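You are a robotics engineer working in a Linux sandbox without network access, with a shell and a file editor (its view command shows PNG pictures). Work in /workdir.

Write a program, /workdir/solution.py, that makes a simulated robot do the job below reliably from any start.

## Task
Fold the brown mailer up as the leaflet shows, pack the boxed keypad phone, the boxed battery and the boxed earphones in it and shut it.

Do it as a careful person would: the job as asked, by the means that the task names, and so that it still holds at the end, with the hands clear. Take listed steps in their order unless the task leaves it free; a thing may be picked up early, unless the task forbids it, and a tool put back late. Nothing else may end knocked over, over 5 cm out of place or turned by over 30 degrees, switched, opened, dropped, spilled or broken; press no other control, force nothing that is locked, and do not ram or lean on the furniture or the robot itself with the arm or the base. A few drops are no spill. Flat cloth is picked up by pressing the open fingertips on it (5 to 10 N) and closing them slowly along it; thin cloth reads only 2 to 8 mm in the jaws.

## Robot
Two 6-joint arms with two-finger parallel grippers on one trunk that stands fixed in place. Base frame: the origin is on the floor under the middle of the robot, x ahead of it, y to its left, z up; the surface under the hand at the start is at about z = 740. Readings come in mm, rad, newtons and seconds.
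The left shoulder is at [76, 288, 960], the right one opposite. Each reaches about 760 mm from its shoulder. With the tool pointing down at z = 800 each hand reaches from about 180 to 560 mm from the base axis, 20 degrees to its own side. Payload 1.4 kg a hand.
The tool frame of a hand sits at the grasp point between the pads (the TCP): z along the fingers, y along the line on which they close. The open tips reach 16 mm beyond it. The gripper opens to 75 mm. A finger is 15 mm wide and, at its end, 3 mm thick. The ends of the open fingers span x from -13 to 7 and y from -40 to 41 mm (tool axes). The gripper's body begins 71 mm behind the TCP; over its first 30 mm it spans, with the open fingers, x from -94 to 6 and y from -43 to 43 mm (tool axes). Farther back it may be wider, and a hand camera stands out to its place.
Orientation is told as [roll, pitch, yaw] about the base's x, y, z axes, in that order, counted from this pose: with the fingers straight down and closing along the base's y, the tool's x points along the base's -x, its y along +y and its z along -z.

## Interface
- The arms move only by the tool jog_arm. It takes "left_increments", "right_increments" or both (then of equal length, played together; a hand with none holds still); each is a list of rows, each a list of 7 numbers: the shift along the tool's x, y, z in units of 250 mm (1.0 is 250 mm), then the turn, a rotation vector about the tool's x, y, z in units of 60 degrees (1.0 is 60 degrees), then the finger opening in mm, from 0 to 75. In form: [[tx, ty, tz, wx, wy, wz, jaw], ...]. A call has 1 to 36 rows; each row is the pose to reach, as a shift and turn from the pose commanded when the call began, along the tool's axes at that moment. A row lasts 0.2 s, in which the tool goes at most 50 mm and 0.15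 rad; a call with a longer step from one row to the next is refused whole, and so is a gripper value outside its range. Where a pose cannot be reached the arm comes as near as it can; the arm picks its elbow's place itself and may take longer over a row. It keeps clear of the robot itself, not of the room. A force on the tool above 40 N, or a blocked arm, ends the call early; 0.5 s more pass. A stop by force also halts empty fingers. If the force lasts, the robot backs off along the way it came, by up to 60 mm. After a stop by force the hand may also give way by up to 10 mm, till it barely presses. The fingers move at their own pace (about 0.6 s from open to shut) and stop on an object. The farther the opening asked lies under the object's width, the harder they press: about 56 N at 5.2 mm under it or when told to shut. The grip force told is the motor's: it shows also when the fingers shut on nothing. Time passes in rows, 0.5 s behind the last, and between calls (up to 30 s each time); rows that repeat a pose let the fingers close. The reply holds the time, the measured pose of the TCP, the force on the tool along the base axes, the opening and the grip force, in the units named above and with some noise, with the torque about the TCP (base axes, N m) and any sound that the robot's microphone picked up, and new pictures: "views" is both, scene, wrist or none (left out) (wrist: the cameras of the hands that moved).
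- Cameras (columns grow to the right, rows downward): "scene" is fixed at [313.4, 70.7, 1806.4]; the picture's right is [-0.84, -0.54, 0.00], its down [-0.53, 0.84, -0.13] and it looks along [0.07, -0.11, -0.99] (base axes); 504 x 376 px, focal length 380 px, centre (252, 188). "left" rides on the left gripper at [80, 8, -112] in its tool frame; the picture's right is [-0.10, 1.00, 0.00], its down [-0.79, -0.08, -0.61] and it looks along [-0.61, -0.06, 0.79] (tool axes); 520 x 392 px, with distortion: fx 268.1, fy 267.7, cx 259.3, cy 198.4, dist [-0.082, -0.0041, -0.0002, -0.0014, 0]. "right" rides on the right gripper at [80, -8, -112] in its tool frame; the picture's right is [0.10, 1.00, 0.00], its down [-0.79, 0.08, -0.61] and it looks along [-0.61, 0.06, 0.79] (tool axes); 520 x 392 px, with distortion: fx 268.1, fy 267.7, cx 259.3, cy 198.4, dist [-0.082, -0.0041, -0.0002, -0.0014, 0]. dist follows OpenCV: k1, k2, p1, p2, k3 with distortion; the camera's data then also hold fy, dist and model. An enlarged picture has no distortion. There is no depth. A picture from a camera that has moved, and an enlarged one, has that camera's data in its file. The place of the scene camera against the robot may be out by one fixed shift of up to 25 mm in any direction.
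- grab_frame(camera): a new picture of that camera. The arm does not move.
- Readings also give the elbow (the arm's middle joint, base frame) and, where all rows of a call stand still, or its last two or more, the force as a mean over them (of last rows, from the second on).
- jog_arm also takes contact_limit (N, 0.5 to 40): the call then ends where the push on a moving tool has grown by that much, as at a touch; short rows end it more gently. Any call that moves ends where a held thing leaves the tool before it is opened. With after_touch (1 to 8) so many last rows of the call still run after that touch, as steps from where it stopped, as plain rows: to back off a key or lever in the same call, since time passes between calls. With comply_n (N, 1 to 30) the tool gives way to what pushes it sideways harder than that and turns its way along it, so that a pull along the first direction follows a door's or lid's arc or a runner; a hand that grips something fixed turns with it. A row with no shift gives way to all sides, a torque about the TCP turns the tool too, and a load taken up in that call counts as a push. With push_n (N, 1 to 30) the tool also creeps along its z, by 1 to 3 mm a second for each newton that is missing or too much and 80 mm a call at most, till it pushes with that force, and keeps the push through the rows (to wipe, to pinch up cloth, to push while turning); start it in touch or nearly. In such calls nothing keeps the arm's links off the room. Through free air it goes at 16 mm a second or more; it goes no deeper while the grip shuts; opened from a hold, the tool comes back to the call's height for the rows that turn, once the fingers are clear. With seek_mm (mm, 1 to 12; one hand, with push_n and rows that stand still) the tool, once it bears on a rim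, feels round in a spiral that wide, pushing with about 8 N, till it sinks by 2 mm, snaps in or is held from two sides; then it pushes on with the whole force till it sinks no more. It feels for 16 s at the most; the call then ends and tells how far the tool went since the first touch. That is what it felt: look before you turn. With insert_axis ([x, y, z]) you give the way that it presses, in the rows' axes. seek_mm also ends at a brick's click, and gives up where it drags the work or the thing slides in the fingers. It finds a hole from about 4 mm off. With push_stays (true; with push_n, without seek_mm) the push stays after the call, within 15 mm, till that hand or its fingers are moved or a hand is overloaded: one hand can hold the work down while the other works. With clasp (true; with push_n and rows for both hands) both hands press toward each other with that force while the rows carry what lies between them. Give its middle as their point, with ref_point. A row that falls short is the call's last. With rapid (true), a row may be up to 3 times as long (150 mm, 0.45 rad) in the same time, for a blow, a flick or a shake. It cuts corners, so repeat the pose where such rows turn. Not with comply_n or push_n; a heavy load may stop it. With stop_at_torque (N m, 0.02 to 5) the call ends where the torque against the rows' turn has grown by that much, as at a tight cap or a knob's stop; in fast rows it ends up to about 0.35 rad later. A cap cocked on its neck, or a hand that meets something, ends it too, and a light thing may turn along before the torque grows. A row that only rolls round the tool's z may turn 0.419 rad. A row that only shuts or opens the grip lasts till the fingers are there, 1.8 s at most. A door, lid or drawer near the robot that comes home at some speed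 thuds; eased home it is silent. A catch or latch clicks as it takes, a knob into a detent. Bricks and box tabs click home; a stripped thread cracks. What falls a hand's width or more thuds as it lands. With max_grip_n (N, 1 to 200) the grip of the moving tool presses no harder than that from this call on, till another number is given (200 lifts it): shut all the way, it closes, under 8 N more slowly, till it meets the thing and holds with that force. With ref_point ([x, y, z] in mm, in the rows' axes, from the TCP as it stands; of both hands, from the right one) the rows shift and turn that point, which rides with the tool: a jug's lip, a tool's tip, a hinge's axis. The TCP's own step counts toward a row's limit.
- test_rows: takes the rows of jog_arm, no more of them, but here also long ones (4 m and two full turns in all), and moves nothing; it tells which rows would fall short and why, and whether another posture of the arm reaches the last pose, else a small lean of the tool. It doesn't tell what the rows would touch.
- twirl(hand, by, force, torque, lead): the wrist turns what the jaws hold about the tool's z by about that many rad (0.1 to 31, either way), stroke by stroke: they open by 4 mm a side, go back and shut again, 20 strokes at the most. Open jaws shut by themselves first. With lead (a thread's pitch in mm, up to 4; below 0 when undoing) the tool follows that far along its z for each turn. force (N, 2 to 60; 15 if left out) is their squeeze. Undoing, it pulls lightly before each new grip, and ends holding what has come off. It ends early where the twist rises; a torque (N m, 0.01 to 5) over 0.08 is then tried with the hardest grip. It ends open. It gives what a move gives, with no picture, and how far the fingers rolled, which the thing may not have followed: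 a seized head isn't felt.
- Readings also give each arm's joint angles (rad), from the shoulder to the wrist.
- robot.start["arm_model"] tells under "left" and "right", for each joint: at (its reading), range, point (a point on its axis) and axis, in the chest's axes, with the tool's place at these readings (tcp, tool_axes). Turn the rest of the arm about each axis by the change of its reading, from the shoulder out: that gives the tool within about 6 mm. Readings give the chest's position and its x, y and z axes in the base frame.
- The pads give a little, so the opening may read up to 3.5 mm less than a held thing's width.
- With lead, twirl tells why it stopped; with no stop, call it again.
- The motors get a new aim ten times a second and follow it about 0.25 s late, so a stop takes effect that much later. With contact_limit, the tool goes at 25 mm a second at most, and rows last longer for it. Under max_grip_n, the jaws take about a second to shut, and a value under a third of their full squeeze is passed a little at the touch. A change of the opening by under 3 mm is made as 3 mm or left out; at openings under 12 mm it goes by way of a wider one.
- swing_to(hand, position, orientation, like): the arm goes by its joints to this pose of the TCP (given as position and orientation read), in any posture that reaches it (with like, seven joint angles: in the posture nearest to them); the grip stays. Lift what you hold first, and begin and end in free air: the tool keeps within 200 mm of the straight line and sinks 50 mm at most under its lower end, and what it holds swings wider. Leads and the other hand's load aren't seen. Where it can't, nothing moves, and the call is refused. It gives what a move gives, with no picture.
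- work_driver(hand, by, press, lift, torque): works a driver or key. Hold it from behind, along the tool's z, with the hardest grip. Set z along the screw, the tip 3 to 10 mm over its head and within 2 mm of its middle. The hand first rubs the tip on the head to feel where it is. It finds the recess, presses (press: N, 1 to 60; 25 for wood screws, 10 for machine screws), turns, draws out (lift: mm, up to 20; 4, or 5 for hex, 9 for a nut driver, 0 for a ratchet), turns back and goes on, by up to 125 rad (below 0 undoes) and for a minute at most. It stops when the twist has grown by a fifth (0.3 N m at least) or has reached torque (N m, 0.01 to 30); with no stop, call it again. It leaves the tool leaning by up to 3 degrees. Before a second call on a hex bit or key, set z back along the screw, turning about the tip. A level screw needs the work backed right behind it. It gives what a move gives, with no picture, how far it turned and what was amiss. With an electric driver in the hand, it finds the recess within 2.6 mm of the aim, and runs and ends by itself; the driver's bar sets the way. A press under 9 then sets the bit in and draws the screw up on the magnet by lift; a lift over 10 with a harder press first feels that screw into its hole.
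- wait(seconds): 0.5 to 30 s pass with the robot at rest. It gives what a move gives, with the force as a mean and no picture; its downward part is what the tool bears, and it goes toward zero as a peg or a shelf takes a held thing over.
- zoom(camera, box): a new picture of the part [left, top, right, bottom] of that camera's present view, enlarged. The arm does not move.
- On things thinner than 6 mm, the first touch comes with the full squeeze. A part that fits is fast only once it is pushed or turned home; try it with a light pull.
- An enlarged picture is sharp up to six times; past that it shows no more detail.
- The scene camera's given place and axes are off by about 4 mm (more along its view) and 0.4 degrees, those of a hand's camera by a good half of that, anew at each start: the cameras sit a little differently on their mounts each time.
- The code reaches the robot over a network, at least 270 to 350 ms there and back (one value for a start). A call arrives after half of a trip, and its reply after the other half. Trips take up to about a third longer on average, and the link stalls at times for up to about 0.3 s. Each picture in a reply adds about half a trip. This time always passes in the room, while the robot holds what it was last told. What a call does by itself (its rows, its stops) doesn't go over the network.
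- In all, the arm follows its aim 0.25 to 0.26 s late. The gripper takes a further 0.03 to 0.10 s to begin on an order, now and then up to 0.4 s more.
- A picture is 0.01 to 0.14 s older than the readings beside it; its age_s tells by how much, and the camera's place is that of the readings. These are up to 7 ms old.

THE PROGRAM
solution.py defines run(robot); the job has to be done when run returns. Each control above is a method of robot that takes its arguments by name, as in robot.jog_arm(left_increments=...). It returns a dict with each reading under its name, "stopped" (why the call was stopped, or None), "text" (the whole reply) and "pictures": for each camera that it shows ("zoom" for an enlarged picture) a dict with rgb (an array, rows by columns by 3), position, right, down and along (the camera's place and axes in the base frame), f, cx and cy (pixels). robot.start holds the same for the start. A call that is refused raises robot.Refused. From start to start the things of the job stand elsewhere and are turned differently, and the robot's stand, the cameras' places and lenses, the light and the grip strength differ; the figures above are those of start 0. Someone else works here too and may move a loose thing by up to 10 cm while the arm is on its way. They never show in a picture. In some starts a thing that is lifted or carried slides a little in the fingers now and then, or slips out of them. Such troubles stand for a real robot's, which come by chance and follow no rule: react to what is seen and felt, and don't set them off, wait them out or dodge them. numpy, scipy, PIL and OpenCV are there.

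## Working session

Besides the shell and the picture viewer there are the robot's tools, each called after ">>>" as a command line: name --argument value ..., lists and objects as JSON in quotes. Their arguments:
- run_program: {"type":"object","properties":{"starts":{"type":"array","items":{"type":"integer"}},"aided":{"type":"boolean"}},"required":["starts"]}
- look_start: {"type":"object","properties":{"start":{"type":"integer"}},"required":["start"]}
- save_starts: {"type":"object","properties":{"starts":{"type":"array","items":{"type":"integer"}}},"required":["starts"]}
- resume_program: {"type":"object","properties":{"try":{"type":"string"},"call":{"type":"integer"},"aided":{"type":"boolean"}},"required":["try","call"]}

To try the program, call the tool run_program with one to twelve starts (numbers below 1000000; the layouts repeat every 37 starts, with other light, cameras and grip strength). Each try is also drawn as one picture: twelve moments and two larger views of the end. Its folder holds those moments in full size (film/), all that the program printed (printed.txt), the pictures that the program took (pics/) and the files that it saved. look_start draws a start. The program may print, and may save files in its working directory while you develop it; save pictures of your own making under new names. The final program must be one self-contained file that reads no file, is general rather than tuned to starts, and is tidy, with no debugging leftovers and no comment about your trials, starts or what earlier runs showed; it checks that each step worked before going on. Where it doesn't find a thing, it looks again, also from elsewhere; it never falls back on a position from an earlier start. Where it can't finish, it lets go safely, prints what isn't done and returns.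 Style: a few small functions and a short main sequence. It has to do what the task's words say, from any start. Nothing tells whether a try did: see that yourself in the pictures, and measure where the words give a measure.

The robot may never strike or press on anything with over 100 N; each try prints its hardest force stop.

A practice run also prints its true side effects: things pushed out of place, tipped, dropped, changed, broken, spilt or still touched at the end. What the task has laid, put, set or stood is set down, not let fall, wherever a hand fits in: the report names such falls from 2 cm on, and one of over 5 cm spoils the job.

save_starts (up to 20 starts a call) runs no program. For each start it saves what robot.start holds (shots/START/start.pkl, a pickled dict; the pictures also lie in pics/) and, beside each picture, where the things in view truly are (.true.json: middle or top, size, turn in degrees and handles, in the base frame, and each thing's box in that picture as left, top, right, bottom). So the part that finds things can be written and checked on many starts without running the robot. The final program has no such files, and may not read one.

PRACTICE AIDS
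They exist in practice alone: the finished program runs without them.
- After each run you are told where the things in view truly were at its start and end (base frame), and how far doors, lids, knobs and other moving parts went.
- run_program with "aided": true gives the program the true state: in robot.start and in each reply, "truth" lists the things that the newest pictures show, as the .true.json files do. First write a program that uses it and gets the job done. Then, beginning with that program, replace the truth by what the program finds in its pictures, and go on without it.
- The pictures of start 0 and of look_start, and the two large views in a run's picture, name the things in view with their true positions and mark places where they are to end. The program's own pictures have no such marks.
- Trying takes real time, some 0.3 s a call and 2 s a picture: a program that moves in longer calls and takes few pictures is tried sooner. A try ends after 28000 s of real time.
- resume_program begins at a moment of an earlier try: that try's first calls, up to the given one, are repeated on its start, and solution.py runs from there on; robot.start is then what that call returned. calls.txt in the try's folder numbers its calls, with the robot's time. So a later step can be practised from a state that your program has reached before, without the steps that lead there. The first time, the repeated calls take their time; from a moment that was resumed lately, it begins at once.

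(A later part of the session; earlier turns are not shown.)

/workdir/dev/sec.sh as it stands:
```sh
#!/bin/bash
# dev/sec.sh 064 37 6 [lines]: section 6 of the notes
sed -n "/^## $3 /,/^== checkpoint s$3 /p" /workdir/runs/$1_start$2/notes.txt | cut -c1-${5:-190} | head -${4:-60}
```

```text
truly, at the start (base frame, mm): brown mailer middle [409.0, -78.0, 741.0], turned -84.0 degrees; boxed keypad phone middle [569.0, 327.0, 749.0], turned 131.0 degrees; brown mailer inside top [413.0, -78.0, 743.0], turned -84.0 degrees; boxed battery middle [599.0, -274.0, 748.0], turned 30.0 degrees; boxed earphones middle [608.0, -383.0, 748.0], turned -61.0 degrees; brown mailer left inner wall middle [390.0, 120.0, 741.0], turned to 0.0 degrees (shut 90.0, open 0.0); brown mailer left wall top middle [393.0, 86.0, 741.0], turned to 0.0 degrees (shut 90.0, open 0.0); brown mailer left front ear middle [308.0, 34.0, 741.0], turned to -0.0 degrees (shut 90.0, open 0.0); brown mailer left outer wall middle [396.0, 51.0, 741.0], turned to -0.0 degrees (shut 90.0, open 0.0); brown mailer left back ear middle [486.0, 51.0, 741.0], turned to 0.0 degrees (shut 90.0, open 0.0); brown mailer front wall middle [319.0, -87.0, 741.0], turned to 0.0 degrees (shut 90.0, open 0.0); brown mailer back wall middle [499.0, -70.0, 741.0], turned to -0.0 degrees (shut 90.0, open 0.0); brown mailer left lid wing middle [577.0, 49.0, 741.0], turned to 0.0 degrees (shut 90.0, open 0.0); brown mailer lid middle [587.0, -61.0, 741.0], turned to -0.0 degrees (shut 90.0, open 0.0); brown mailer right front ear middle [332.0, -208.0, 741.0], turned to -0.0 degrees (shut 90.0, open 0.0); brown mailer right outer wall middle [421.0, -208.0, 741.0], turned to -0.0 degrees (shut 90.0, open 0.0)
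truly, at the end (base frame, mm): brown mailer middle [406.0, -6.0, 741.0], turned -93.0 degrees; boxed keypad phone middle [419.0, -4.0, 752.0], turned 87.0 degrees; brown mailer inside top [410.0, -6.0, 743.0], turned -93.0 degrees; boxed battery middle [403.0, 24.0, 770.0], turned -2.0 degrees; boxed earphones middle [398.0, -41.0, 770.0], turned -3.0 degrees; brown mailer left wall top middle [411.0, 89.0, 805.0], turned to 86.3 degrees (shut 90.0, open 0.0); brown mailer right wall top middle [402.0, -101.0, 804.0], turned to 91.0 degrees (shut 90.0, open 0.0); brown mailer left outer wall middle [411.0, 92.0, 773.0], turned to 89.6 degrees (shut 90.0, open 0.0); brown mailer left lid wing middle [411.0, 81.0, 779.0], turned to 89.0 degrees (shut 90.0, open 0.0); brown mailer left inner wall middle [411.0, 85.0, 774.0], turned to 93.0 degrees (shut 90.0, open 0.0); brown mailer left front ear middle [378.0, 90.0, 772.0], turned to 89.5 degrees (shut 90.0, open 0.0); brown mailer left back ear middle [443.0, 87.0, 771.0], turned to 89.5 degrees (shut 90.0, open 0.0); brown mailer right outer wall middle [402.0, -105.0, 773.0], turned to 89.6 degrees (shut 90.0, open 0.0); brown mailer right lid wing middle [403.0, -94.0, 779.0], turned to 89.0 degrees (shut 90.0, open 0.0); brown mailer right inner wall middle [402.0, -98.0, 773.0], turned to 88.3 degrees (shut 90.0, open 0.0); brown mailer right front ear middle [369.0, -100.0, 772.0], turned to 89.5 degrees (shut 90.0, open 0.0)
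truly, parts that move: brown mailer left inner wall turns from 90 (shut) to 0 (open) degrees: 0 at the start, 0 to 110.6 on the way, 93 at the end; brown mailer left wall top turns from 90 (shut) to 0 (open) degrees: 0 at the start, -0.1 to 98.9 on the way, 86.3 at the end; brown mailer left front ear turns from 90 (shut) to 0 (open) degrees: -0 at the start, -71.2 to 154.6 on the way, 89.5 at the end; brown mailer left outer wall turns from 90 (shut) to 0 (open) degrees: -0 at the start, -5.7 to 90.4 on the way, 89.6 at the end; brown mailer left back ear turns from 90 (shut) to 0 (open) degrees: 0 at the start, -41.4 to 155 on the way, 89.5 at the end; brown mailer front wall turns from 90 (shut) to 0 (open) degrees: 0 at the start, 0 to 158.9 on the way, 89.2 at the end; brown mailer back wall turns from 90 (shut) to 0 (open) degrees: -0 at the start, -0 to 152.3 on the way, 91.2 at the end; brown mailer left lid wing turns from 90 (shut) to 0 (open) degrees: 0 at the start, 0 to 166.7 on the way, 89 at the end
DONE

start 106: the program ran to its end; ended at 1322 s after 691 calls; force stops 0; side effects: none; picture: runs/070_start106/film.png
truly, at the start (base frame, mm): brown mailer middle [486.0, -10.0, 741.0], turned 27.0 degrees; boxed keypad phone middle [367.0, 417.0, 749.0], turned 48.0 degrees; brown mailer inside top [485.0, -6.0, 743.0], turned 27.0 degrees; boxed battery middle [445.0, -300.0, 748.0], turned -165.0 degrees; boxed earphones middle [594.0, -212.0, 748.0], turned -43.0 degrees; brown mailer left inner wall middle [308.0, -99.0, 741.0], turned to 0.0 degrees (shut 90.0, open 0.0); brown mailer left lid wing middle [307.0, 102.0, 741.0], turned to 0.0 degrees (shut 90.0, open 0.0); brown mailer left wall top middle [339.0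, -84.0, 741.0], turned to 0.0 degrees (shut 90.0, open 0.0); brown mailer left outer wall middle [370.0, -68.0, 741.0], turned to -0.0 degrees (shut 90.0, open 0.0); brown mailer lid middle [406.0, 151.0, 741.0], turned to -0.0 degrees (shut 90.0, open 0.0); brown mailer left front ear middle [418.0, -144.0, 741.0], turned to -0.0 degrees (shut 90.0, open 0.0); brown mailer left back ear middle [338.0, 16.0, 741.0], turned to 0.0 degrees (shut 90.0, open 0.0); brown mailer tuck flap middle [368.0, 227.0, 741.0], turned to -0.0 degrees (shut 90.0, open 0.0); brown mailer back wall middle [446.0, 71.0, 741.0], turned to -0.0 degrees (shut 90.0, open 0.0); brown mailer right lid wing middle [504.0, 201.0, 741.0], turned to 0.0 degrees (shut 90.0, open 0.0); brown mailer front wall middle [527.0, -90.0, 741.0], turned to 0.0 degrees (shut 90.0, open 0.0)
truly, at the end (base frame, mm): brown mailer middle [408.0, 26.0, 741.0], turned -90.0 degrees; boxed keypad phone middle [419.0, 32.0, 752.0], turned -91.0 degrees; brown mailer inside top [412.0, 26.0, 743.0], turned -90.0 degrees; boxed battery middle [406.0, 57.0, 770.0], turned -179.0 degrees; boxed earphones middle [403.0, -10.0, 770.0], turned 0.0 degrees; brown mailer left wall top middle [409.0, 122.0, 805.0], turned to 89.3 degrees (shut 90.0, open 0.0); brown mailer right wall top middle [407.0, -69.0, 805.0], turned to 90.4 degrees (shut 90.0, open 0.0); brown mailer left outer wall middle [409.0, 125.0, 773.0], turned to 89.6 degrees (shut 90.0, open 0.0); brown mailer right outer wall middle [407.0, -72.0, 773.0], turned to 89.6 degrees (shut 90.0, open 0.0); brown mailer left front ear middle [376.0, 122.0, 772.0], turned to 89.5 degrees (shut 90.0, open 0.0); brown mailer left lid wing middle [409.0, 114.0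, 779.0], turned to 89.1 degrees (shut 90.0, open 0.0); brown mailer left inner wall middle [409.0, 118.0, 774.0], turned to 90.1 degrees (shut 90.0, open 0.0); brown mailer right lid wing middle [408.0, -61.0, 779.0], turned to 89.0 degrees (shut 90.0, open 0.0); brown mailer right inner wall middle [407.0, -65.0, 773.0], turned to 89.0 degrees (shut 90.0, open 0.0); brown mailer right front ear middle [374.0, -69.0, 772.0], turned to 89.5 degrees (shut 90.0, open 0.0); brown mailer right back ear middle [439.0, -69.0, 771.0], turned to 89.5 degrees (shut 90.0, open 0.0)
truly, parts that move: brown mailer left inner wall turns from 90 (shut) to 0 (open) degrees: 0 at the start, 0 to 108.9 on the way, 90.1 at the end; brown mailer left lid wing turns from 90 (shut) to 0 (open) degrees: 0 at the start, 0 to 170.5 on the way, 89.1 at the end; brown mailer left wall top turns from 90 (shut) to 0 (open) degrees: 0 at the start, -0.1 to 98.7 on the way, 89.3 at the end; brown mailer left outer wall turns from 90 (shut) to 0 (open) degrees: -0 at the start, -5.8 to 90.4 on the way, 89.6 at the end; brown mailer lid turns from 90 (shut) to 0 (open) degrees: -0 at the start, -5.3 to 91.1 on the way, 91.1 at the end; brown mailer left front ear turns from 90 (shut) to 0 (open) degrees: -0 at the start, -74.7 to 155 on the way, 89.5 at the end; brown mailer left back ear turns from 90 (shut) to 0 (open) degrees: 0 at the start, -32.2 to 153.8 on the way, 89.5 at the end; brown mailer tuck flap turns from 90 (shut) to 0 (open) degrees: -0 at the start, -0 to 142.4 on the way, 88.5 at the end
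DONE

start 109: the program ran to its end; ended at 1243 s after 622 calls; force stops 0; side effects: none; picture: runs/070_start109/film.png
truly, at the start (base frame, mm): brown mailer middle [353.0, -22.0, 741.0], turned -96.0 degrees; boxed keypad phone middle [321.0, 362.0, 749.0], turned 105.0 degrees; brown mailer inside top [357.0, -22.0, 743.0], turned -96.0 degrees; boxed battery middle [526.0, -316.0, 748.0], turned -74.0 degrees; boxed earphones middle [301.0, -343.0, 748.0], turned -79.0 degrees; brown mailer left outer wall middle [366.0, 108.0, 741.0], turned to -0.0 degrees (shut 90.0, open 0.0); brown mailer left front ear middle [277.0, 108.0, 741.0], turned to -0.0 degrees (shut 90.0, open 0.0); brown mailer left wall top middle [370.0, 142.0, 741.0], turned to 0.0 degrees (shut 90.0, open 0.0); brown mailer left inner wall middle [373.0, 176.0, 741.0], turned to 0.0 degrees (shut 90.0, open 0.0); brown mailer front wall middle [263.0, -12.0, 741.0], turned to 0.0 degrees (shut 90.0, open 0.0); brown mailer left back ear middle [454.0, 90.0, 741.0], turned to 0.0 degrees (shut 90.0, open 0.0); brown mailer right inner wall middle [332.0, -220.0, 741.0], turned to 0.0 degrees (shut 90.0, open 0.0); brown mailer right wall top middle [336.0, -186.0, 741.0], turned to 0.0 degrees (shut 90.0, open 0.0); brown mailer back wall middle [443.0, -31.0, 741.0], turned to -0.0 degrees (shut 90.0, open 0.0); brown mailer right outer wall middle [339.0, -151.0, 741.0], turned to -0.0 degrees (shut 90.0, open 0.0); brown mailer right front ear middle [252.0, -133.0, 741.0], turned to -0.0 degrees (shut 90.0, open 0.0)
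truly, at the end (base frame, mm): brown mailer middle [412.0, 4.0, 741.0], turned -92.0 degrees; boxed keypad phone middle [424.0, 10.0, 752.0], turned -91.0 degrees; brown mailer inside top [416.0, 4.0, 743.0], turned -92.0 degrees; boxed battery middle [410.0, 35.0, 770.0], turned -1.0 degrees; brown mailer left wall top middle [415.0, 99.0, 805.0], turned to 87.1 degrees (shut 90.0, open 0.0); brown mailer right wall top middle [409.0, -91.0, 805.0], turned to 89.4 degrees (shut 90.0, open 0.0); brown mailer left outer wall middle [415.0, 103.0, 773.0], turned to 89.6 degrees (shut 90.0, open 0.0); brown mailer right outer wall middle [409.0, -94.0, 773.0], turned to 89.6 degrees (shut 90.0, open 0.0); brown mailer left lid wing middle [416.0, 92.0, 779.0], turned to 89.1 degrees (shut 90.0, open 0.0); brown mailer left front ear middle [382.0, 100.0, 772.0], turned to 89.5 degrees (shut 90.0, open 0.0); brown mailer left inner wall middle [415.0, 96.0, 774.0], turned to 92.3 degrees (shut 90.0, open 0.0); brown mailer right lid wing middle [410.0, -83.0, 779.0], turned to 89.1 degrees (shut 90.0, open 0.0); brown mailer right inner wall middle [409.0, -87.0, 774.0], turned to 90.0 degrees (shut 90.0, open 0.0); brown mailer right front ear middle [376.0, -90.0, 772.0], turned to 89.5 degrees (shut 90.0, open 0.0); brown mailer left back ear middle [447.0, 98.0, 771.0], turned to 89.5 degrees (shut 90.0, open 0.0); brown mailer right back ear middle [441.0, -92.0, 771.0], turned to 89.5 degrees (shut 90.0, open 0.0)
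truly, parts that move: brown mailer left outer wall turns from 90 (shut) to 0 (open) degrees: -0 at the start, -8 to 90.4 on the way, 89.6 at the end; brown mailer left front ear turns from 90 (shut) to 0 (open) degrees: -0 at the start, -75.3 to 153.5 on the way, 89.5 at the end; brown mailer left wall top turns from 90 (shut) to 0 (open) degrees: 0 at the start, -0.2 to 98.8 on the way, 87.1 at the end; brown mailer left inner wall turns from 90 (shut) to 0 (open) degrees: 0 at the start, 0 to 110.8 on the way, 92.3 at the end; brown mailer front wall turns from 90 (shut) to 0 (open) degrees: 0 at the start, 0 to 160.3 on the way, 89.2 at the end; brown mailer left back ear turns from 90 (shut) to 0 (open) degrees: 0 at the start, -33.9 to 153.2 on the way, 89.5 at the end; brown mailer right inner wall turns from 90 (shut) to 0 (open) degrees: 0 at the start, 0 to 107.3 on the way, 90 at the end; brown mailer right wall top turns from 90 (shut) to 0 (open) degrees: 0 at the start, -0.3 to 98.5 on the way, 89.4 at the end
DONE

start 110: the program ran to its end; ended at 1272 s after 628 calls; force stops 0; side effects: none; picture: runs/070_start110/film.png
truly, at the start (base frame, mm): brown mailer middle [386.0, 74.0, 741.0], turned -76.0 degrees; boxed keypad phone middle [388.0, 433.0, 749.0], turned -72.0 degrees; brown mailer inside top [390.0, 75.0, 743.0], turned -76.0 degrees; boxed battery middle [447.0, -255.0, 748.0], turned 17.0 degrees; boxed earphones middle [293.0, -211.0, 748.0], turned -89.0 degrees; brown mailer left outer wall middle [355.0, 200.0, 741.0], turned to -0.0 degrees (shut 90.0, open 0.0); brown mailer left wall top middle [347.0, 234.0, 741.0], turned to 0.0 degrees (shut 90.0, open 0.0); brown mailer left front ear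 middle [271.0, 171.0, 741.0], turned to -0.0 degrees (shut 90.0, open 0.0); brown mailer left back ear middle [444.0, 213.0, 741.0], turned to 0.0 degrees (shut 90.0, open 0.0); brown mailer left inner wall middle [339.0, 267.0, 741.0], turned to 0.0 degrees (shut 90.0, open 0.0); brown mailer front wall middle [298.0, 53.0, 741.0], turned to 0.0 degrees (shut 90.0, open 0.0); brown mailer back wall middle [474.0, 95.0, 741.0], turned to -0.0 degrees (shut 90.0, open 0.0); brown mailer right front ear middle [328.0, -65.0, 741.0], turned to -0.0 degrees (shut 90.0, open 0.0); brown mailer left lid wing middle [535.0, 223.0, 741.0], turned to 0.0 degrees (shut 90.0, open 0.0); brown mailer right inner wall middle [433.0, -120.0, 741.0], turned to 0.0 degrees (shut 90.0, open 0.0); brown mailer right wall top middle [425.0, -86.0, 741.0], turned to 0.0 degrees (shut 90.0, open 0.0)
truly, at the end (base frame, mm): brown mailer middle [403.0, 27.0, 741.0], turned -90.0 degrees; boxed keypad phone middle [416.0, 33.0, 752.0], turned 90.0 degrees; brown mailer inside top [407.0, 27.0, 743.0], turned -90.0 degrees; boxed battery middle [401.0, 55.0, 770.0], turned 0.0 degrees; boxed earphones middle [401.0, -10.0, 770.0], turned -180.0 degrees; brown mailer left wall top middle [403.0, 122.0, 805.0], turned to 89.5 degrees (shut 90.0, open 0.0); brown mailer right wall top middle [403.0, -68.0, 804.0], turned to 92.9 degrees (shut 90.0, open 0.0); brown mailer left outer wall middle [403.0, 126.0, 773.0], turned to 89.6 degrees (shut 90.0, open 0.0); brown mailer left lid wing middle [404.0, 115.0, 779.0], turned to 89.1 degrees (shut 90.0, open 0.0); brown mailer left inner wall middle [403.0, 119.0, 774.0], turned to 89.8 degrees (shut 90.0, open 0.0); brown mailer left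 front ear middle [370.0, 122.0, 772.0], turned to 89.5 degrees (shut 90.0, open 0.0); brown mailer right outer wall middle [403.0, -71.0, 773.0], turned to 89.6 degrees (shut 90.0, open 0.0); brown mailer left back ear middle [435.0, 122.0, 771.0], turned to 89.5 degrees (shut 90.0, open 0.0); brown mailer right lid wing middle [403.0, -60.0, 779.0], turned to 89.0 degrees (shut 90.0, open 0.0); brown mailer right inner wall middle [403.0, -64.0, 773.0], turned to 86.5 degrees (shut 90.0, open 0.0); brown mailer right front ear middle [370.0, -68.0, 772.0], turned to 89.5 degrees (shut 90.0, open 0.0)
truly, parts that move: brown mailer left outer wall turns from 90 (shut) to 0 (open) degrees: -0 at the start, -5.5 to 90.4 on the way, 89.6 at the end; brown mailer left wall top turns from 90 (shut) to 0 (open) degrees: 0 at the start, -0.1 to 98.8 on the way, 89.5 at the end; brown mailer left front ear turns from 90 (shut) to 0 (open) degrees: -0 at the start, -69.8 to 155.4 on the way, 89.5 at the end; brown mailer left back ear turns from 90 (shut) to 0 (open) degrees: 0 at the start, -36.7 to 152.6 on the way, 89.5 at the end; brown mailer left inner wall turns from 90 (shut) to 0 (open) degrees: 0 at the start, 0 to 111.3 on the way, 89.8 at the end; brown mailer front wall turns from 90 (shut) to 0 (open) degrees: 0 at the start, 0 to 158.6 on the way, 89.2 at the end; brown mailer back wall turns from 90 (shut) to 0 (open) degrees: -0 at the start, -0 to 151 on the way, 91.2 at the end; brown mailer right front ear turns from 90 (shut) to 0 (open) degrees: -0 at the start, -69.8 to 155.4 on the way, 89.5 at the end
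DONE
```

```bash
cd /workdir; dev/sec.sh 070 102 3 30 250; echo; dev/sec.sh 070 90 7 50 220
```

```text
## 3 raising the front wall
151  see 481 (403.6 16.5) 5.4 /(412 18) 6 fro=0.2/None
154  see 368 (446.2 18.3) 2.7 /(454 20) 3 fro=0.9/None
157  see 438 (456.8 18.1) 1.4 /(465 20) 2 fro=0.7/None
164  see 184 (456.2 17.4) 1.7 /(464 19) 2 feL=8.7/10.0
168 3 l(-107 91 9) F(-1.2 0.4 3.8) w74.9 g1 M(464 20) h2 t0 feL=20.2 bac=84.5 fro=10 rL=-0.1
191 pried l(-67 90 50) F(-2.0 3.3 1.4) w74.6 g0 M(473 23) h-3 t0 feL=12.4 bac=83.4 fro=36.5
193  see 185 (463.4 20.5) -3.6 /(473 23) -3 fro=25.7/26.9 feL=8.0/8.7
196  see 440 (464.9 20.9) -3.5 /(473 23) -3 fro=26.0/None
  STOP 198 stopped in row 10 (left hand): the force on the tool passed its limit at 40 N (the readings are from
198 TROUBLE an arm met something unforeseen @raise_wall:1108 push_front:1080 move:713 l(-123 161 6) F(0.0 0.0 0.0) r(23 26 23) F(0.0 -0.0 0.0)  feL=8.7 fro=26.9
208  see 235 (464.8 20.4) -3.4 /(473 23) -3 
208 found 235 (464.8 20.4) -3.4  
209  see 444 (465.0 21.7) -3.4 /(473 23) -3 fro=26.0/None
  STOP 211 stopped in row 9 (left hand): the force on the tool passed its limit at 40 N (the readings are from 
211 TROUBLE an arm met something unforeseen @raise_wall:1108 push_front:1080 move:713 l(-128 170 2) F(0.0 0.0 0.0) r(27 37 36) F(0.0 -0.0 0.0)  
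221  see 236 (464.9 20.0) -3.4 /(473 23) -3 
221 found 236 (464.9 20.0) -3.4  
222  see 443 (464.9 21.4) -3.4 /(473 23) -3 fro=25.9/None
  STOP 224 stopped in row 11 (left hand): the force on the tool passed its limit at 40 N (the readings are from
224 TROUBLE an arm met something unforeseen @raise_wall:1108 push_front:1080 move:713 l(-123 158 3) F(0.0 0.0 0.0) r(30 26 23) F(0.0 -0.0 0.0)  
234  see 236 (465.0 20.3) -3.4 /(473 23) -3 
234 found 236 (465.0 20.3) -3.4  
235  see 444 (465.0 21.6) -3.4 /(473 23) -3 fro=26.0/None
  STOP 237 stopped in row 10 (left hand): the force on the tool passed its limit at 40 N (the readings are from
237 TROUBLE an arm met something unforeseen @raise_wall:1108 push_front:1080 move:713 l(-127 164 3) F(0.0 0.0 0.0) r(31 27 29) F(0.0 -0.0 0.0)  
247  see 234 (464.9 20.0) -3.4 /(473 23) -3 
247 found 234 (464.9 20.0) -3.4  
248  see 444 (464.8 21.8) -3.5 /(473 23) -3 fro=26.0/None
  STOP 250 stopped in row 11 (left hand): the force on the tool passed its limit at 40 N (the readings are from

## 7 folding the right wall
456  see 455 (427.3 -1.6) 0.0 /(439 1) 0 oR=0.1/0.1
460  see 237 (422.3 -2.6) 0.3 /(433 2) 1 bac=88.5/88.3
468 square r(48 121 117) F(-1.6 1.7 1.0) l(-60 52 37) F(0.5 -2.3 -13.1) w2.4 g51 M(433 1) h0 t1 wR=9.9 fro=90.9 bac=91.2
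469 off r(72 182 115) F(-0.1 1.2 1.2)  wR=1.3
472 lifted r(-38 140 115) F(-0.1 0.0 1.5) w55.9 g0 l(-60 52 37) F(0.4 -2.3 -13.0) w2.4 g51 M(433 1) h0 t0 bac=89.6
474  see 220 (421.8 -3.0) 0.1 /(433 1) 0 oR=2.1/None rR=5.4/None
477 lifted r(-37 140 115) F(-0.1 0.1 1.5) w55.7 g0 l(-60 52 37) F(0.4 -2.2 -13.1) w2.4 g51  oR=4.4
479  see 241 (422.7 -3.2) -0.2 /(433 1) 0 oR=3.6/None rR=10.7/None
482 lifted r(-38 140 114) F(-0.6 0.6 2.5) w55.9 g0 l(-61 52 37) F(0.4 -2.2 -13.1) w2.4 g51  oR=5.5
484  see 226 (422.8 -3.7) -0.2 /(433 1) 0 oR=4.7/None rR=12.4/None
487 lifted r(-38 140 116) F(-0.1 0.0 1.7) w56.4 g0 l(-61 52 37) F(0.4 -2.2 -13.0) w2.4 g51  
489  see 220 (422.9 -3.7) -0.3 /(433 1) 0 oR=5.0/None rR=12.9/None
489 TROUBLE the side flap does not come off the table @fold_side:1287 l(-61 52 37) F(0.4 -2.1 -12.9) w2.4 g50 r(-22 198 139) F(-0.0 1.2 1.8)  iR=-1
499  see 338 (426.6 -2.1) -0.0 /(432 1) 0 
499 found 338 (426.6 -2.1) -0.0 M(432 1) h0 t0 rR=12.5
500  see 530 (420.6 -3.2) 0.1 /(432 1) 0 oR=5.1/5.7
504  see 231 (416.0 -2.8) 0.6 /(427 1) 1 bac=88.4/88.2
512 square r(47 122 117) F(-2.0 1.0 0.7) l(-60 51 36) F(0.4 -2.3 -13.1) w2.4 g50 M(427 0) h0 t1 wR=10.3 fro=91.2
513 off r(72 183 116) F(-0.3 1.0 1.0)  wR=1.3 bac=91.2
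516 lifted r(-38 140 114) F(-0.3 0.5 2.1) w56.4 g0 l(-60 51 36) F(0.5 -2.3 -13.1) w2.4 g51 M(427 0) h0 t0 bac=88.7
518  see 232 (416.6 -4.4) -0.1 /(427 0) 0 oR=5.4/None rR=13.4/None
521 lifted r(-37 141 115) F(0.0 -0.1 1.5) w56.4 g0 l(-61 52 36) F(0.5 -2.3 -13.1) w2.4 g51  
523  see 227 (416.9 -4.7) -0.1 /(427 0) 0 oR=5.2/None rR=14.3/None
526 lifted r(-37 141 115) F(-0.2 -0.0 1.5) w55.9 g0 l(-61 52 36) F(0.5 -2.2 -13.2) w2.4 g51  
528  see 218 (417.0 -4.8) -0.1 /(427 0) 0 oR=4.8/None rR=14.8/None
531 lifted r(-38 140 116) F(-0.0 0.1 1.3) w56.2 g0 l(-61 52 36) F(0.6 -2.2 -13.2) w2.4 g51 M(427 0) h1 t0 
533  see 223 (416.8 -5.2) -0.1 /(427 0) 0 oR=4.7/None rR=15.1/None
533 TROUBLE the side flap does not come off the table @fold_side:1287 l(-61 52 36) F(0.5 -2.2 -13.0) w2.4 g51 r(-21 198 139) F(0.0 1.3 2.3) M(427 0) h0 t0 
543  see 340 (420.2 -3.4) -0.0 /(426 0) 0 
543 found 340 (420.2 -3.4) -0.0 M(426 0) h0 t0 rR=14.4
544  see 515 (414.5 -3.3) 0.0 /(426 0) 0 oR=5.1/5.3
548  see 230 (409.1 -2.4) 0.4 /(421 0) 1 bac=88.8/88.4
555 square r(48 123 118) F(-1.3 0.8 1.2) l(-59 48 36) F(0.4 -1.9 -12.4) w2.4 g51 M(421 0) h0 t1 wR=10.2 bac=91.2
556 off r(74 183 116) F(0.1 1.0 1.1) M(420 0) h0 t1 wR=1.3
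559 lifted r(-37 140 115) F(-0.2 0.4 2.0) w55.9 g0 l(-59 48 36) F(0.4 -1.9 -12.4) w2.4 g51 M(421 0) h0 t0 fro=90.1 bac=88.8
561  see 247 (410.0 -4.3) -0.4 /(421 0) 0 oR=4.8/None rR=14.6/None
564 lifted r(-37 140 116) F(-0.3 0.3 2.1) w56.2 g0 l(-61 49 36) F(0.4 -1.9 -12.4) w2.4 g52  
566  see 232 (410.2 -4.7) -0.5 /(421 0) 0 oR=5.1/None rR=15.4/None
569 lifted r(-37 139 116) F(-0.2 0.4 1.9) w56.2 g0 l(-61 50 36) F(0.4 -1.9 -12.4) w2.4 g51  
571  see 234 (410.0 -4.9) -0.4 /(421 0) 0 oR=4.8/None rR=15.8/None
574 lifted r(-38 140 115) F(-0.6 0.7 2.4) w55.7 g0 l(-61 50 36) F(0.4 -1.8 -12.3) w2.4 g52  
576  see 225 (410.1 -4.8) -0.4 /(421 0) 0 oR=4.9/None rR=15.6/None
576 TROUBLE the side flap does not come off the table @fold_side:1287 l(-61 50 36) F(0.3 -1.7 -12.2) w2.4 g51 r(-21 199 138) F(-0.2 1.1 1.8)  
586  see 333 (413.9 -4.3) -0.3 /(420 -1) 0 
586 found 333 (413.9 -4.3) -0.3 M(420 -1) h0 t0 rR=15.3
587  see 491 (408.1 -4.5) -0.3 /(420 -1) 0 oR=4.6/5.3
591  see 236 (403.3 -4.4) -0.0 /(414 -1) 0 bac=90.2/88.7
599 square r(47 123 117) F(-1.6 1.0 1.0) l(-61 52 35) F(0.3 -1.9 -12.2) w2.2 g52 M(413 -1) h0 t1 wR=9.7 fro=91.2
600 off r(72 183 115) F(-0.7 1.2 1.2) M(413 -1) h0 t0 wR=1.2 bac=91.2
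```

```bash
cd /workdir; dev/sec.sh 070 87 1 50 220; grep -n "TROUBLE" runs/070_start87/notes.txt | head -3 | cut -c1-200; cat src/h_goods.py
```

```text
## 1 laying it out
20 hover phone (459 378 740) 84 True  
21 grip l(312 352 13) F(0.2 -0.1 -1.2) w53.4 g52  
24 down l(315 368 13) F(0.7 -0.2 -2.7) w53.4 g53  
28 hover battery (533 -316 740) 122 True  
29 grip r(138 325 11) F(-0.1 -0.0 -0.0)  
33 hover earphones (530 -218 740) 92 True  
34 grip r(168 231 11) F(-0.3 -0.2 0.3) w43.5 g52  
37 down r(41 324 24) F(2.1 1.2 -9.2) w43.5 g52  
41 hover battery (533 -316 740) 122 False  
68 found 342 (292.0 -62.7) 20.5  
72 found 382 (371.6 -10.2) 7.6 M(385 -11) h7 t0 
76 found 384 (391.6 1.0) 5.1 M(405 0) h5 t0 
   real 349
== checkpoint s1 76 t=0
132:465 TROUBLE the side flap does not come off the table @fold_side:1287 l(-61 49 34) F(0.1 -1.1 -10.9) w2.5 g53 r(-22 199 138) F(0.1 0.6 1.3)  iR=-1.1
169:563 TROUBLE the battery is not to be found @pack:1515 l(-141 332 161) F(0.2 -0.2 -1.5) r(-150 329 161) F(-0.1 0.1 -0.9)  
175:590 TROUBLE the battery is not to be found @pack:1515 l(-139 334 161) F(0.1 -0.2 -0.7) r(-152 326 160) F(0.1 0.0 -0.2)  


# ---------------------------------------------------------------- the goods

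PAD = (0, 0, 9)                                              # the part of the pads that holds a good
LIFT = 32
BERTHS = {                                  # place in the box, heading for the left hand, tilt, the leans that fit in
    "phone": ((12, 0, CARD), -90, 14, (25, 15, 35)),
    "battery": ((0, 33, CARD + 19), 0, 0, (30, 38, 24)),
    "earphones": ((0, -33, CARD + 19), 0, 0, (30, 38, 24))}


def grasp(place, heading, lean, up=0, jaw=0, down=0):
    """The aim that holds a good across its width, leaning along its length."""
    return Mailer(*place[:2], heading).aim(LEFT, (0, 0, place[2] - TABLE + 11 + up), (lean, 0), 0, jaw, (0, 0, -down), PAD)


def ease(job, side, aim):
    """How far an arm stays, at an aim, from its limits, the trunk, the table and what stands beside it."""
    parts = np.array([aim.place(part) for part in ((80, 0, -121), (-75, 0, -72), (-44, 0, -166))])
    room = [from_trunk(parts) - [25, 45, 80], job.table.margins(parts)[:, 1] - [20, 20, 55], parts[:, 2] - TABLE - [15, 15, 60]]
    return min(np.min(room), 150 * inverse(side, aim.place((0, 0, 0)), aim.R)[1])


def hover(good, place, heading, lean, jaw=0):
    """The aim over a good from which the hand's camera sees all of it."""
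    back = max(good.size[0] - 70, 0) * np.clip(lean / 50, 0, 0.7)
    return grasp(place - back * yaw(heading)[:, 0], heading, lean, 75, jaw)


def comfort(job, good, side, *posture):
    return min(30, ease(job, side, grasp(*posture)), ease(job, side, hover(good, *posture)))


def way_to_take(job, good, place, heading, leans, least=10):
    """Hand, heading and lean for taking a good that lies so, or None."""
    side = min(NAME, key=lambda side: abs(place[1] - 300 * side))
    ways = [(side, turn, lean) for lean in leans for turn in heading % 180 - np.array([0, 180])]
    scores = [comfort(job, good, side, place, turn, lean) for _, turn, lean in ways]
    return ways[np.argmax(scores)] if max(scores) > least else None


def seen_in(job, good, views, height=0):
    for view in views:
        job.sight.adopt(job.sight.gather(), view)
        if good.spot(view, job.table, height):
            return True
    return False


SEARCH = [((270, 330, 160), (0, 0), 0), ((400, 230, 230), (5, 10), 20), ((480, 300, 230), (25, -5), 0), ((290, 240, 230), (-15, 5), 40)]


def seek(job, good):
    """Look for a good on the table, from more and more places."""
    for posture in SEARCH:
        aims = {side: Mailer(0, 0, 0).aim(side, *posture, jaw=75) for side in NAME}
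        views = job.views({side: [aim if ease(job, side, aim) > 10 else parked(side)] for side, aim in aims.items()})
        halves = (job.overview(job.table.middle + yaw(job.table.heading) @ [-110, 260 * side, 0], 330) for side in sorted(NAME, reverse=good.size[0] > 100))
        if seen_in(job, good, halves) or seen_in(job, good, views):
            return True
    good.place = None
    return False


def slide(job, good, hooked):
    """Slide a good toward the place beside the mailer, with a fingertip pressed on it or hooked behind it."""
    side = min(NAME, key=lambda side: abs(good.place[1] - 300 * side))
    way = unit(job.near.place + [20, 310 * side, 0] - good.place)
    rim = min(np.array(good.size) / 2 / (abs(way @ yaw(good.heading)) + 1e-6))
    start = good.place + (7 * UP - (rim + 22) * way if hooked else (good.size[2] + 1) * UP)

    def finger(posture, shift, up, press=0):
        aim = Mailer(0, 0, 0).aim(side, (0, 0, 0), posture[:2], posture[2])
        return replace(aim, point=start + shift * way + up * UP, force=press * (not hooked) * (0.45 * way * (shift > 0) - UP))

    def merit(posture):
        return min(35, *(ease(job, side, finger(posture, *at)) for at in product((0, 90), (0, 60)))) - np.abs(posture) @ [0.1, 0.1, 0.02]
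    best = max(product((-25, -10, 10, 25, 35, 45), (-25, -10, 10, 25), (0, -45, -90, 45, 85)), key=merit)
    job.move({side: [parked(side), finger(best, 0, 60), finger(best, 0, 10)]})
    job.arms.move({side: [finger(best, *at) for at in ((0, 0, 1), (0, 0, 11), (5, 0, 11), (90, 0, 11), (90, 3))]}, 10); note('slid %s %s' % (hooked, best), side)
    job.move({side: rise(job, side, 60) + [parked(side)]})


def draw_near(job, good):
    """Bring a good that no hand can take to where one can."""
    for hooked in (False, True):
        was = good.place
        slide(job, good, hooked)
        if not seek(job, good) or np.linalg.norm(good.place - was) > 40:
            return


def take(job, good, side, heading, lean):
    """Look at a good from just above it, and lift it. Gives the heading at which it is held, or None."""
    meant, jaw = good.place, min(good.size[1] + 24, 75)
    halfway = grasp((meant + [330, 330 * side, TABLE]) / 2, heading / 2, lean / 2, 110, jaw)
    job.move({side: [replace(parked(side), jaw=jaw)]})
    found = seen_in(job, good, job.views({side: [halfway, hover(good, meant, heading, lean, jaw)]}))
    turn = (good.heading - heading + 90) % 180 - 90; note('hover %s %s %.0f %s' % (good.name, fmt(good.place), good.heading, found))
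    if found and np.linalg.norm(good.place - meant) < 25 and abs(turn) < 15:
        heading += turn
        job.move({side: [grasp(good.place, heading, lean, up, jaw) for up in (40, 15, 0, 0)] + [grasp(good.place, heading, lean)] * 4}, 20); note('grip', side)
        if abs(job.arms[side].width - good.size[1] + 2) < 5:
            if job.arms.move({side: [grasp(good.place, heading, lean, LIFT)]}, 20, carrying=True):
                return heading
        job.move({side: [replace(job.arms[side].aim, jaw=75)] * 3 + [grasp(good.place, heading, lean, 75, 75)]})
    if not found:
        good.place = None
    job.move({side: [parked(side)]})


def set_down(job, good, side, way, final):
    """Carry a good along the way and let go of it once it rests at the final aim.
    Where the way is barred, the good goes back to where it lay. True if it has arrived."""
    def lower(way, end):
        return (job.arms.move({side: way + shifted(job, side, end, (0, 0, 25))}, 35, carrying=True) and
                job.arms.move({side: shifted(job, side, end, (0, 0, 4)) + [end] * 2}, 8, carrying=True))
    arm = job.arms[side]
    back = [*way[::-1], arm.aim], shifted(job, side, arm.aim, (0, 0, -LIFT))[0]
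    arrived = lower(way, final); note('down', side)
    if not arrived and arm.width > 20:
        nearest = np.argmin([np.linalg.norm(aim.point - arm.aim.point) for aim in back[0]])
        lower(back[0][nearest:], back[1])
    held = arm.width > 20
    opened = replace(arm.aim, jaw=good.size[1] + 9 if held else 0, force=np.zeros(3))
    job.move({side: [opened] * 4 + shifted(job, side, opened, (0, 0, 75 if held else 20))}, 20)
    return arrived and held


def busy_map(job, stages):
    """For each cell of GRID, its distance from where the blank will pass and the hands will work."""
    free = np.ones(GRID.shape[:2], np.uint8)
    for box in stages:
        x, y, _ = np.moveaxis(np.clip((GRID - box.place) @ yaw(box.heading) + 300.5, 0, 599).astype(int), -1, 0)
        free[PATTERN[y, x] >= 0] = 0
    x, y, _ = np.moveaxis((GRID - stages[-1].place) @ yaw(stages[-1].heading), -1, 0)
    free[(x > -160) & (y < 330) & ((y > -280) & (x < 140) | (y > -150) & (x < 290))] = 0
    return 4 * cv2.distanceTransform(free, cv2.DIST_L2, 5)


def footprint(good, place, heading):
    return np.array([(x, y, 0) for x in (-0.5, 0, 0.5) for y in (-0.5, 0.5)]) * good.size @ yaw(heading).T + place


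def distance(busy, good, place, heading):
    return map_coordinates(busy, ((footprint(good, place, heading) - GRID[0, 0])[:, :2] / 4).T, order=1).min()


def shelve(job, good, busy):
    """Move a good to the nearest free place from which a hand can pack it."""
    way = way_to_take(job, good, good.place, good.heading, (15, 25, 0, 35, -15, 42, -28))
    if way is None:
        return draw_near(job, good)
    side, heading, lean = way
    others = [other for other in job.goods if other is not good and other.place is not None]
    places = [np.array([x, y * side, TABLE]) for x in range(240, 641, 20) for y in range(215, 696, 15)]
    places = [place for place in places if job.table.inside(place) > 55
              and all(np.linalg.norm(other.place - place) > 25 + (good.size[0] + other.size[0]) / 2 for other in others)]
    options = [(distance(busy, good, place, turn), place, turn) for place in places for turn in (0, -45 * side, -90 * side)
               if job.table.inside(footprint(good, place, turn)).min() > 22]
    options.sort(key=lambda option: np.linalg.norm(option[1] - good.place) / 2 + abs(option[2]) / 4 - 20 * min(option[0], 25))
    for (least, clear), (room, place, turn) in product(((20, 12), (13, 9), (13, 0)), options):
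        if (room >= clear and comfort(job, good, side, place, turn, lean) > 0.75 * least
                and way_to_take(job, good, place, turn, BERTHS[good.name][3], least)):
            heading = take(job, good, side, heading, lean)
            if heading is not None:
                over = [grasp((good.place + place) / 2, (heading + turn) / 2, lean, LIFT), grasp(place, turn, lean, LIFT)]
                held = set_down(job, good, side, over, grasp(place, turn, lean, down=1))
                good.place, good.heading = place if held else None, turn
                job.move({side: [parked(side)]})
            return
    raise Failed("there is no room for the %s" % good.name)


def clear_goods(job, stages):
    """Move the goods out of the way of the blank, which is to pass through the stages."""
    busy = busy_map(job, stages)
    for good in job.goods:
        seek(job, good)
    for good in job.goods * 4:
        if (good.place is not None or seek(job, good)) and distance(busy, good, good.place, good.heading) < 8:
            shelve(job, good, busy)


def lay_in(job, good, side, heading, lean):
    """Take a good and lay it in its berth."""
    (x, y, z), turn, tilt, _ = BERTHS[good.name]
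    box = job.box

    def over(y, z, down=0):
        aim = grasp(box.room(np.array([x, y, z])), box.heading + turn * side, lean, down=down)
        return replace(aim, R=rot(yaw(box.heading) @ np.radians([0, -tilt, 0])) @ aim.R)
    heading = take(job, good, side, heading, lean)
    if heading is not None:
        beside = over(250 * side, 90)
        turning = grasp((good.place + beside.point) / 2 * [1, 1, 0] + TABLE * UP, (heading + box.heading + turn * side) / 2, lean, 70)
        good.place = None
        if set_down(job, good, side, [turning, beside, over(y, 90)], over(y, z + 0.45 * tilt, 1)):
            job.move({side: [over(y, 105)]})
        job.move({side: [over(250 * side, 105)]})


def packed(job, good):
    """Whether a good is seen to lie inside the box."""
    box, top = job.box, BERTHS[good.name][0][2] + good.size[2]
    inside = box.room(np.array([(x, y, top) for x in range(-54, 55, 2) for y in range(-88, 89, 2)]))
    for side in NAME:
        view = job.views({side: [box.aim(side, (-25, 75, 150), (12, -12), -20, 75)], -side: [aside(job, -side)]})[0]
        job.move({side: [aside(job, side)]})
        job.sight.adopt(job.sight.gather(), view)
        share = 4 * np.nansum(view.sample(np.float32(good.coloured(*view.tints())), inside)) / np.prod(good.size[:2]); note('share %.2f' % share)
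        if share > 0.28:
            return True
    return False


def pack(job, number):
    good = job.goods[number]
    if good.place is None:
        survey(job, {})
        if packed(job, good):
            return True
        if not seek(job, good):
            raise Failed("the %s is not to be found" % good.name)
    way = way_to_take(job, good, good.place, good.heading, BERTHS[good.name][3])
    if way is None:
        return shelve(job, good, busy_map(job, [job.box]))
    survey(job, {})
    lay_in(job, good, *way)
```

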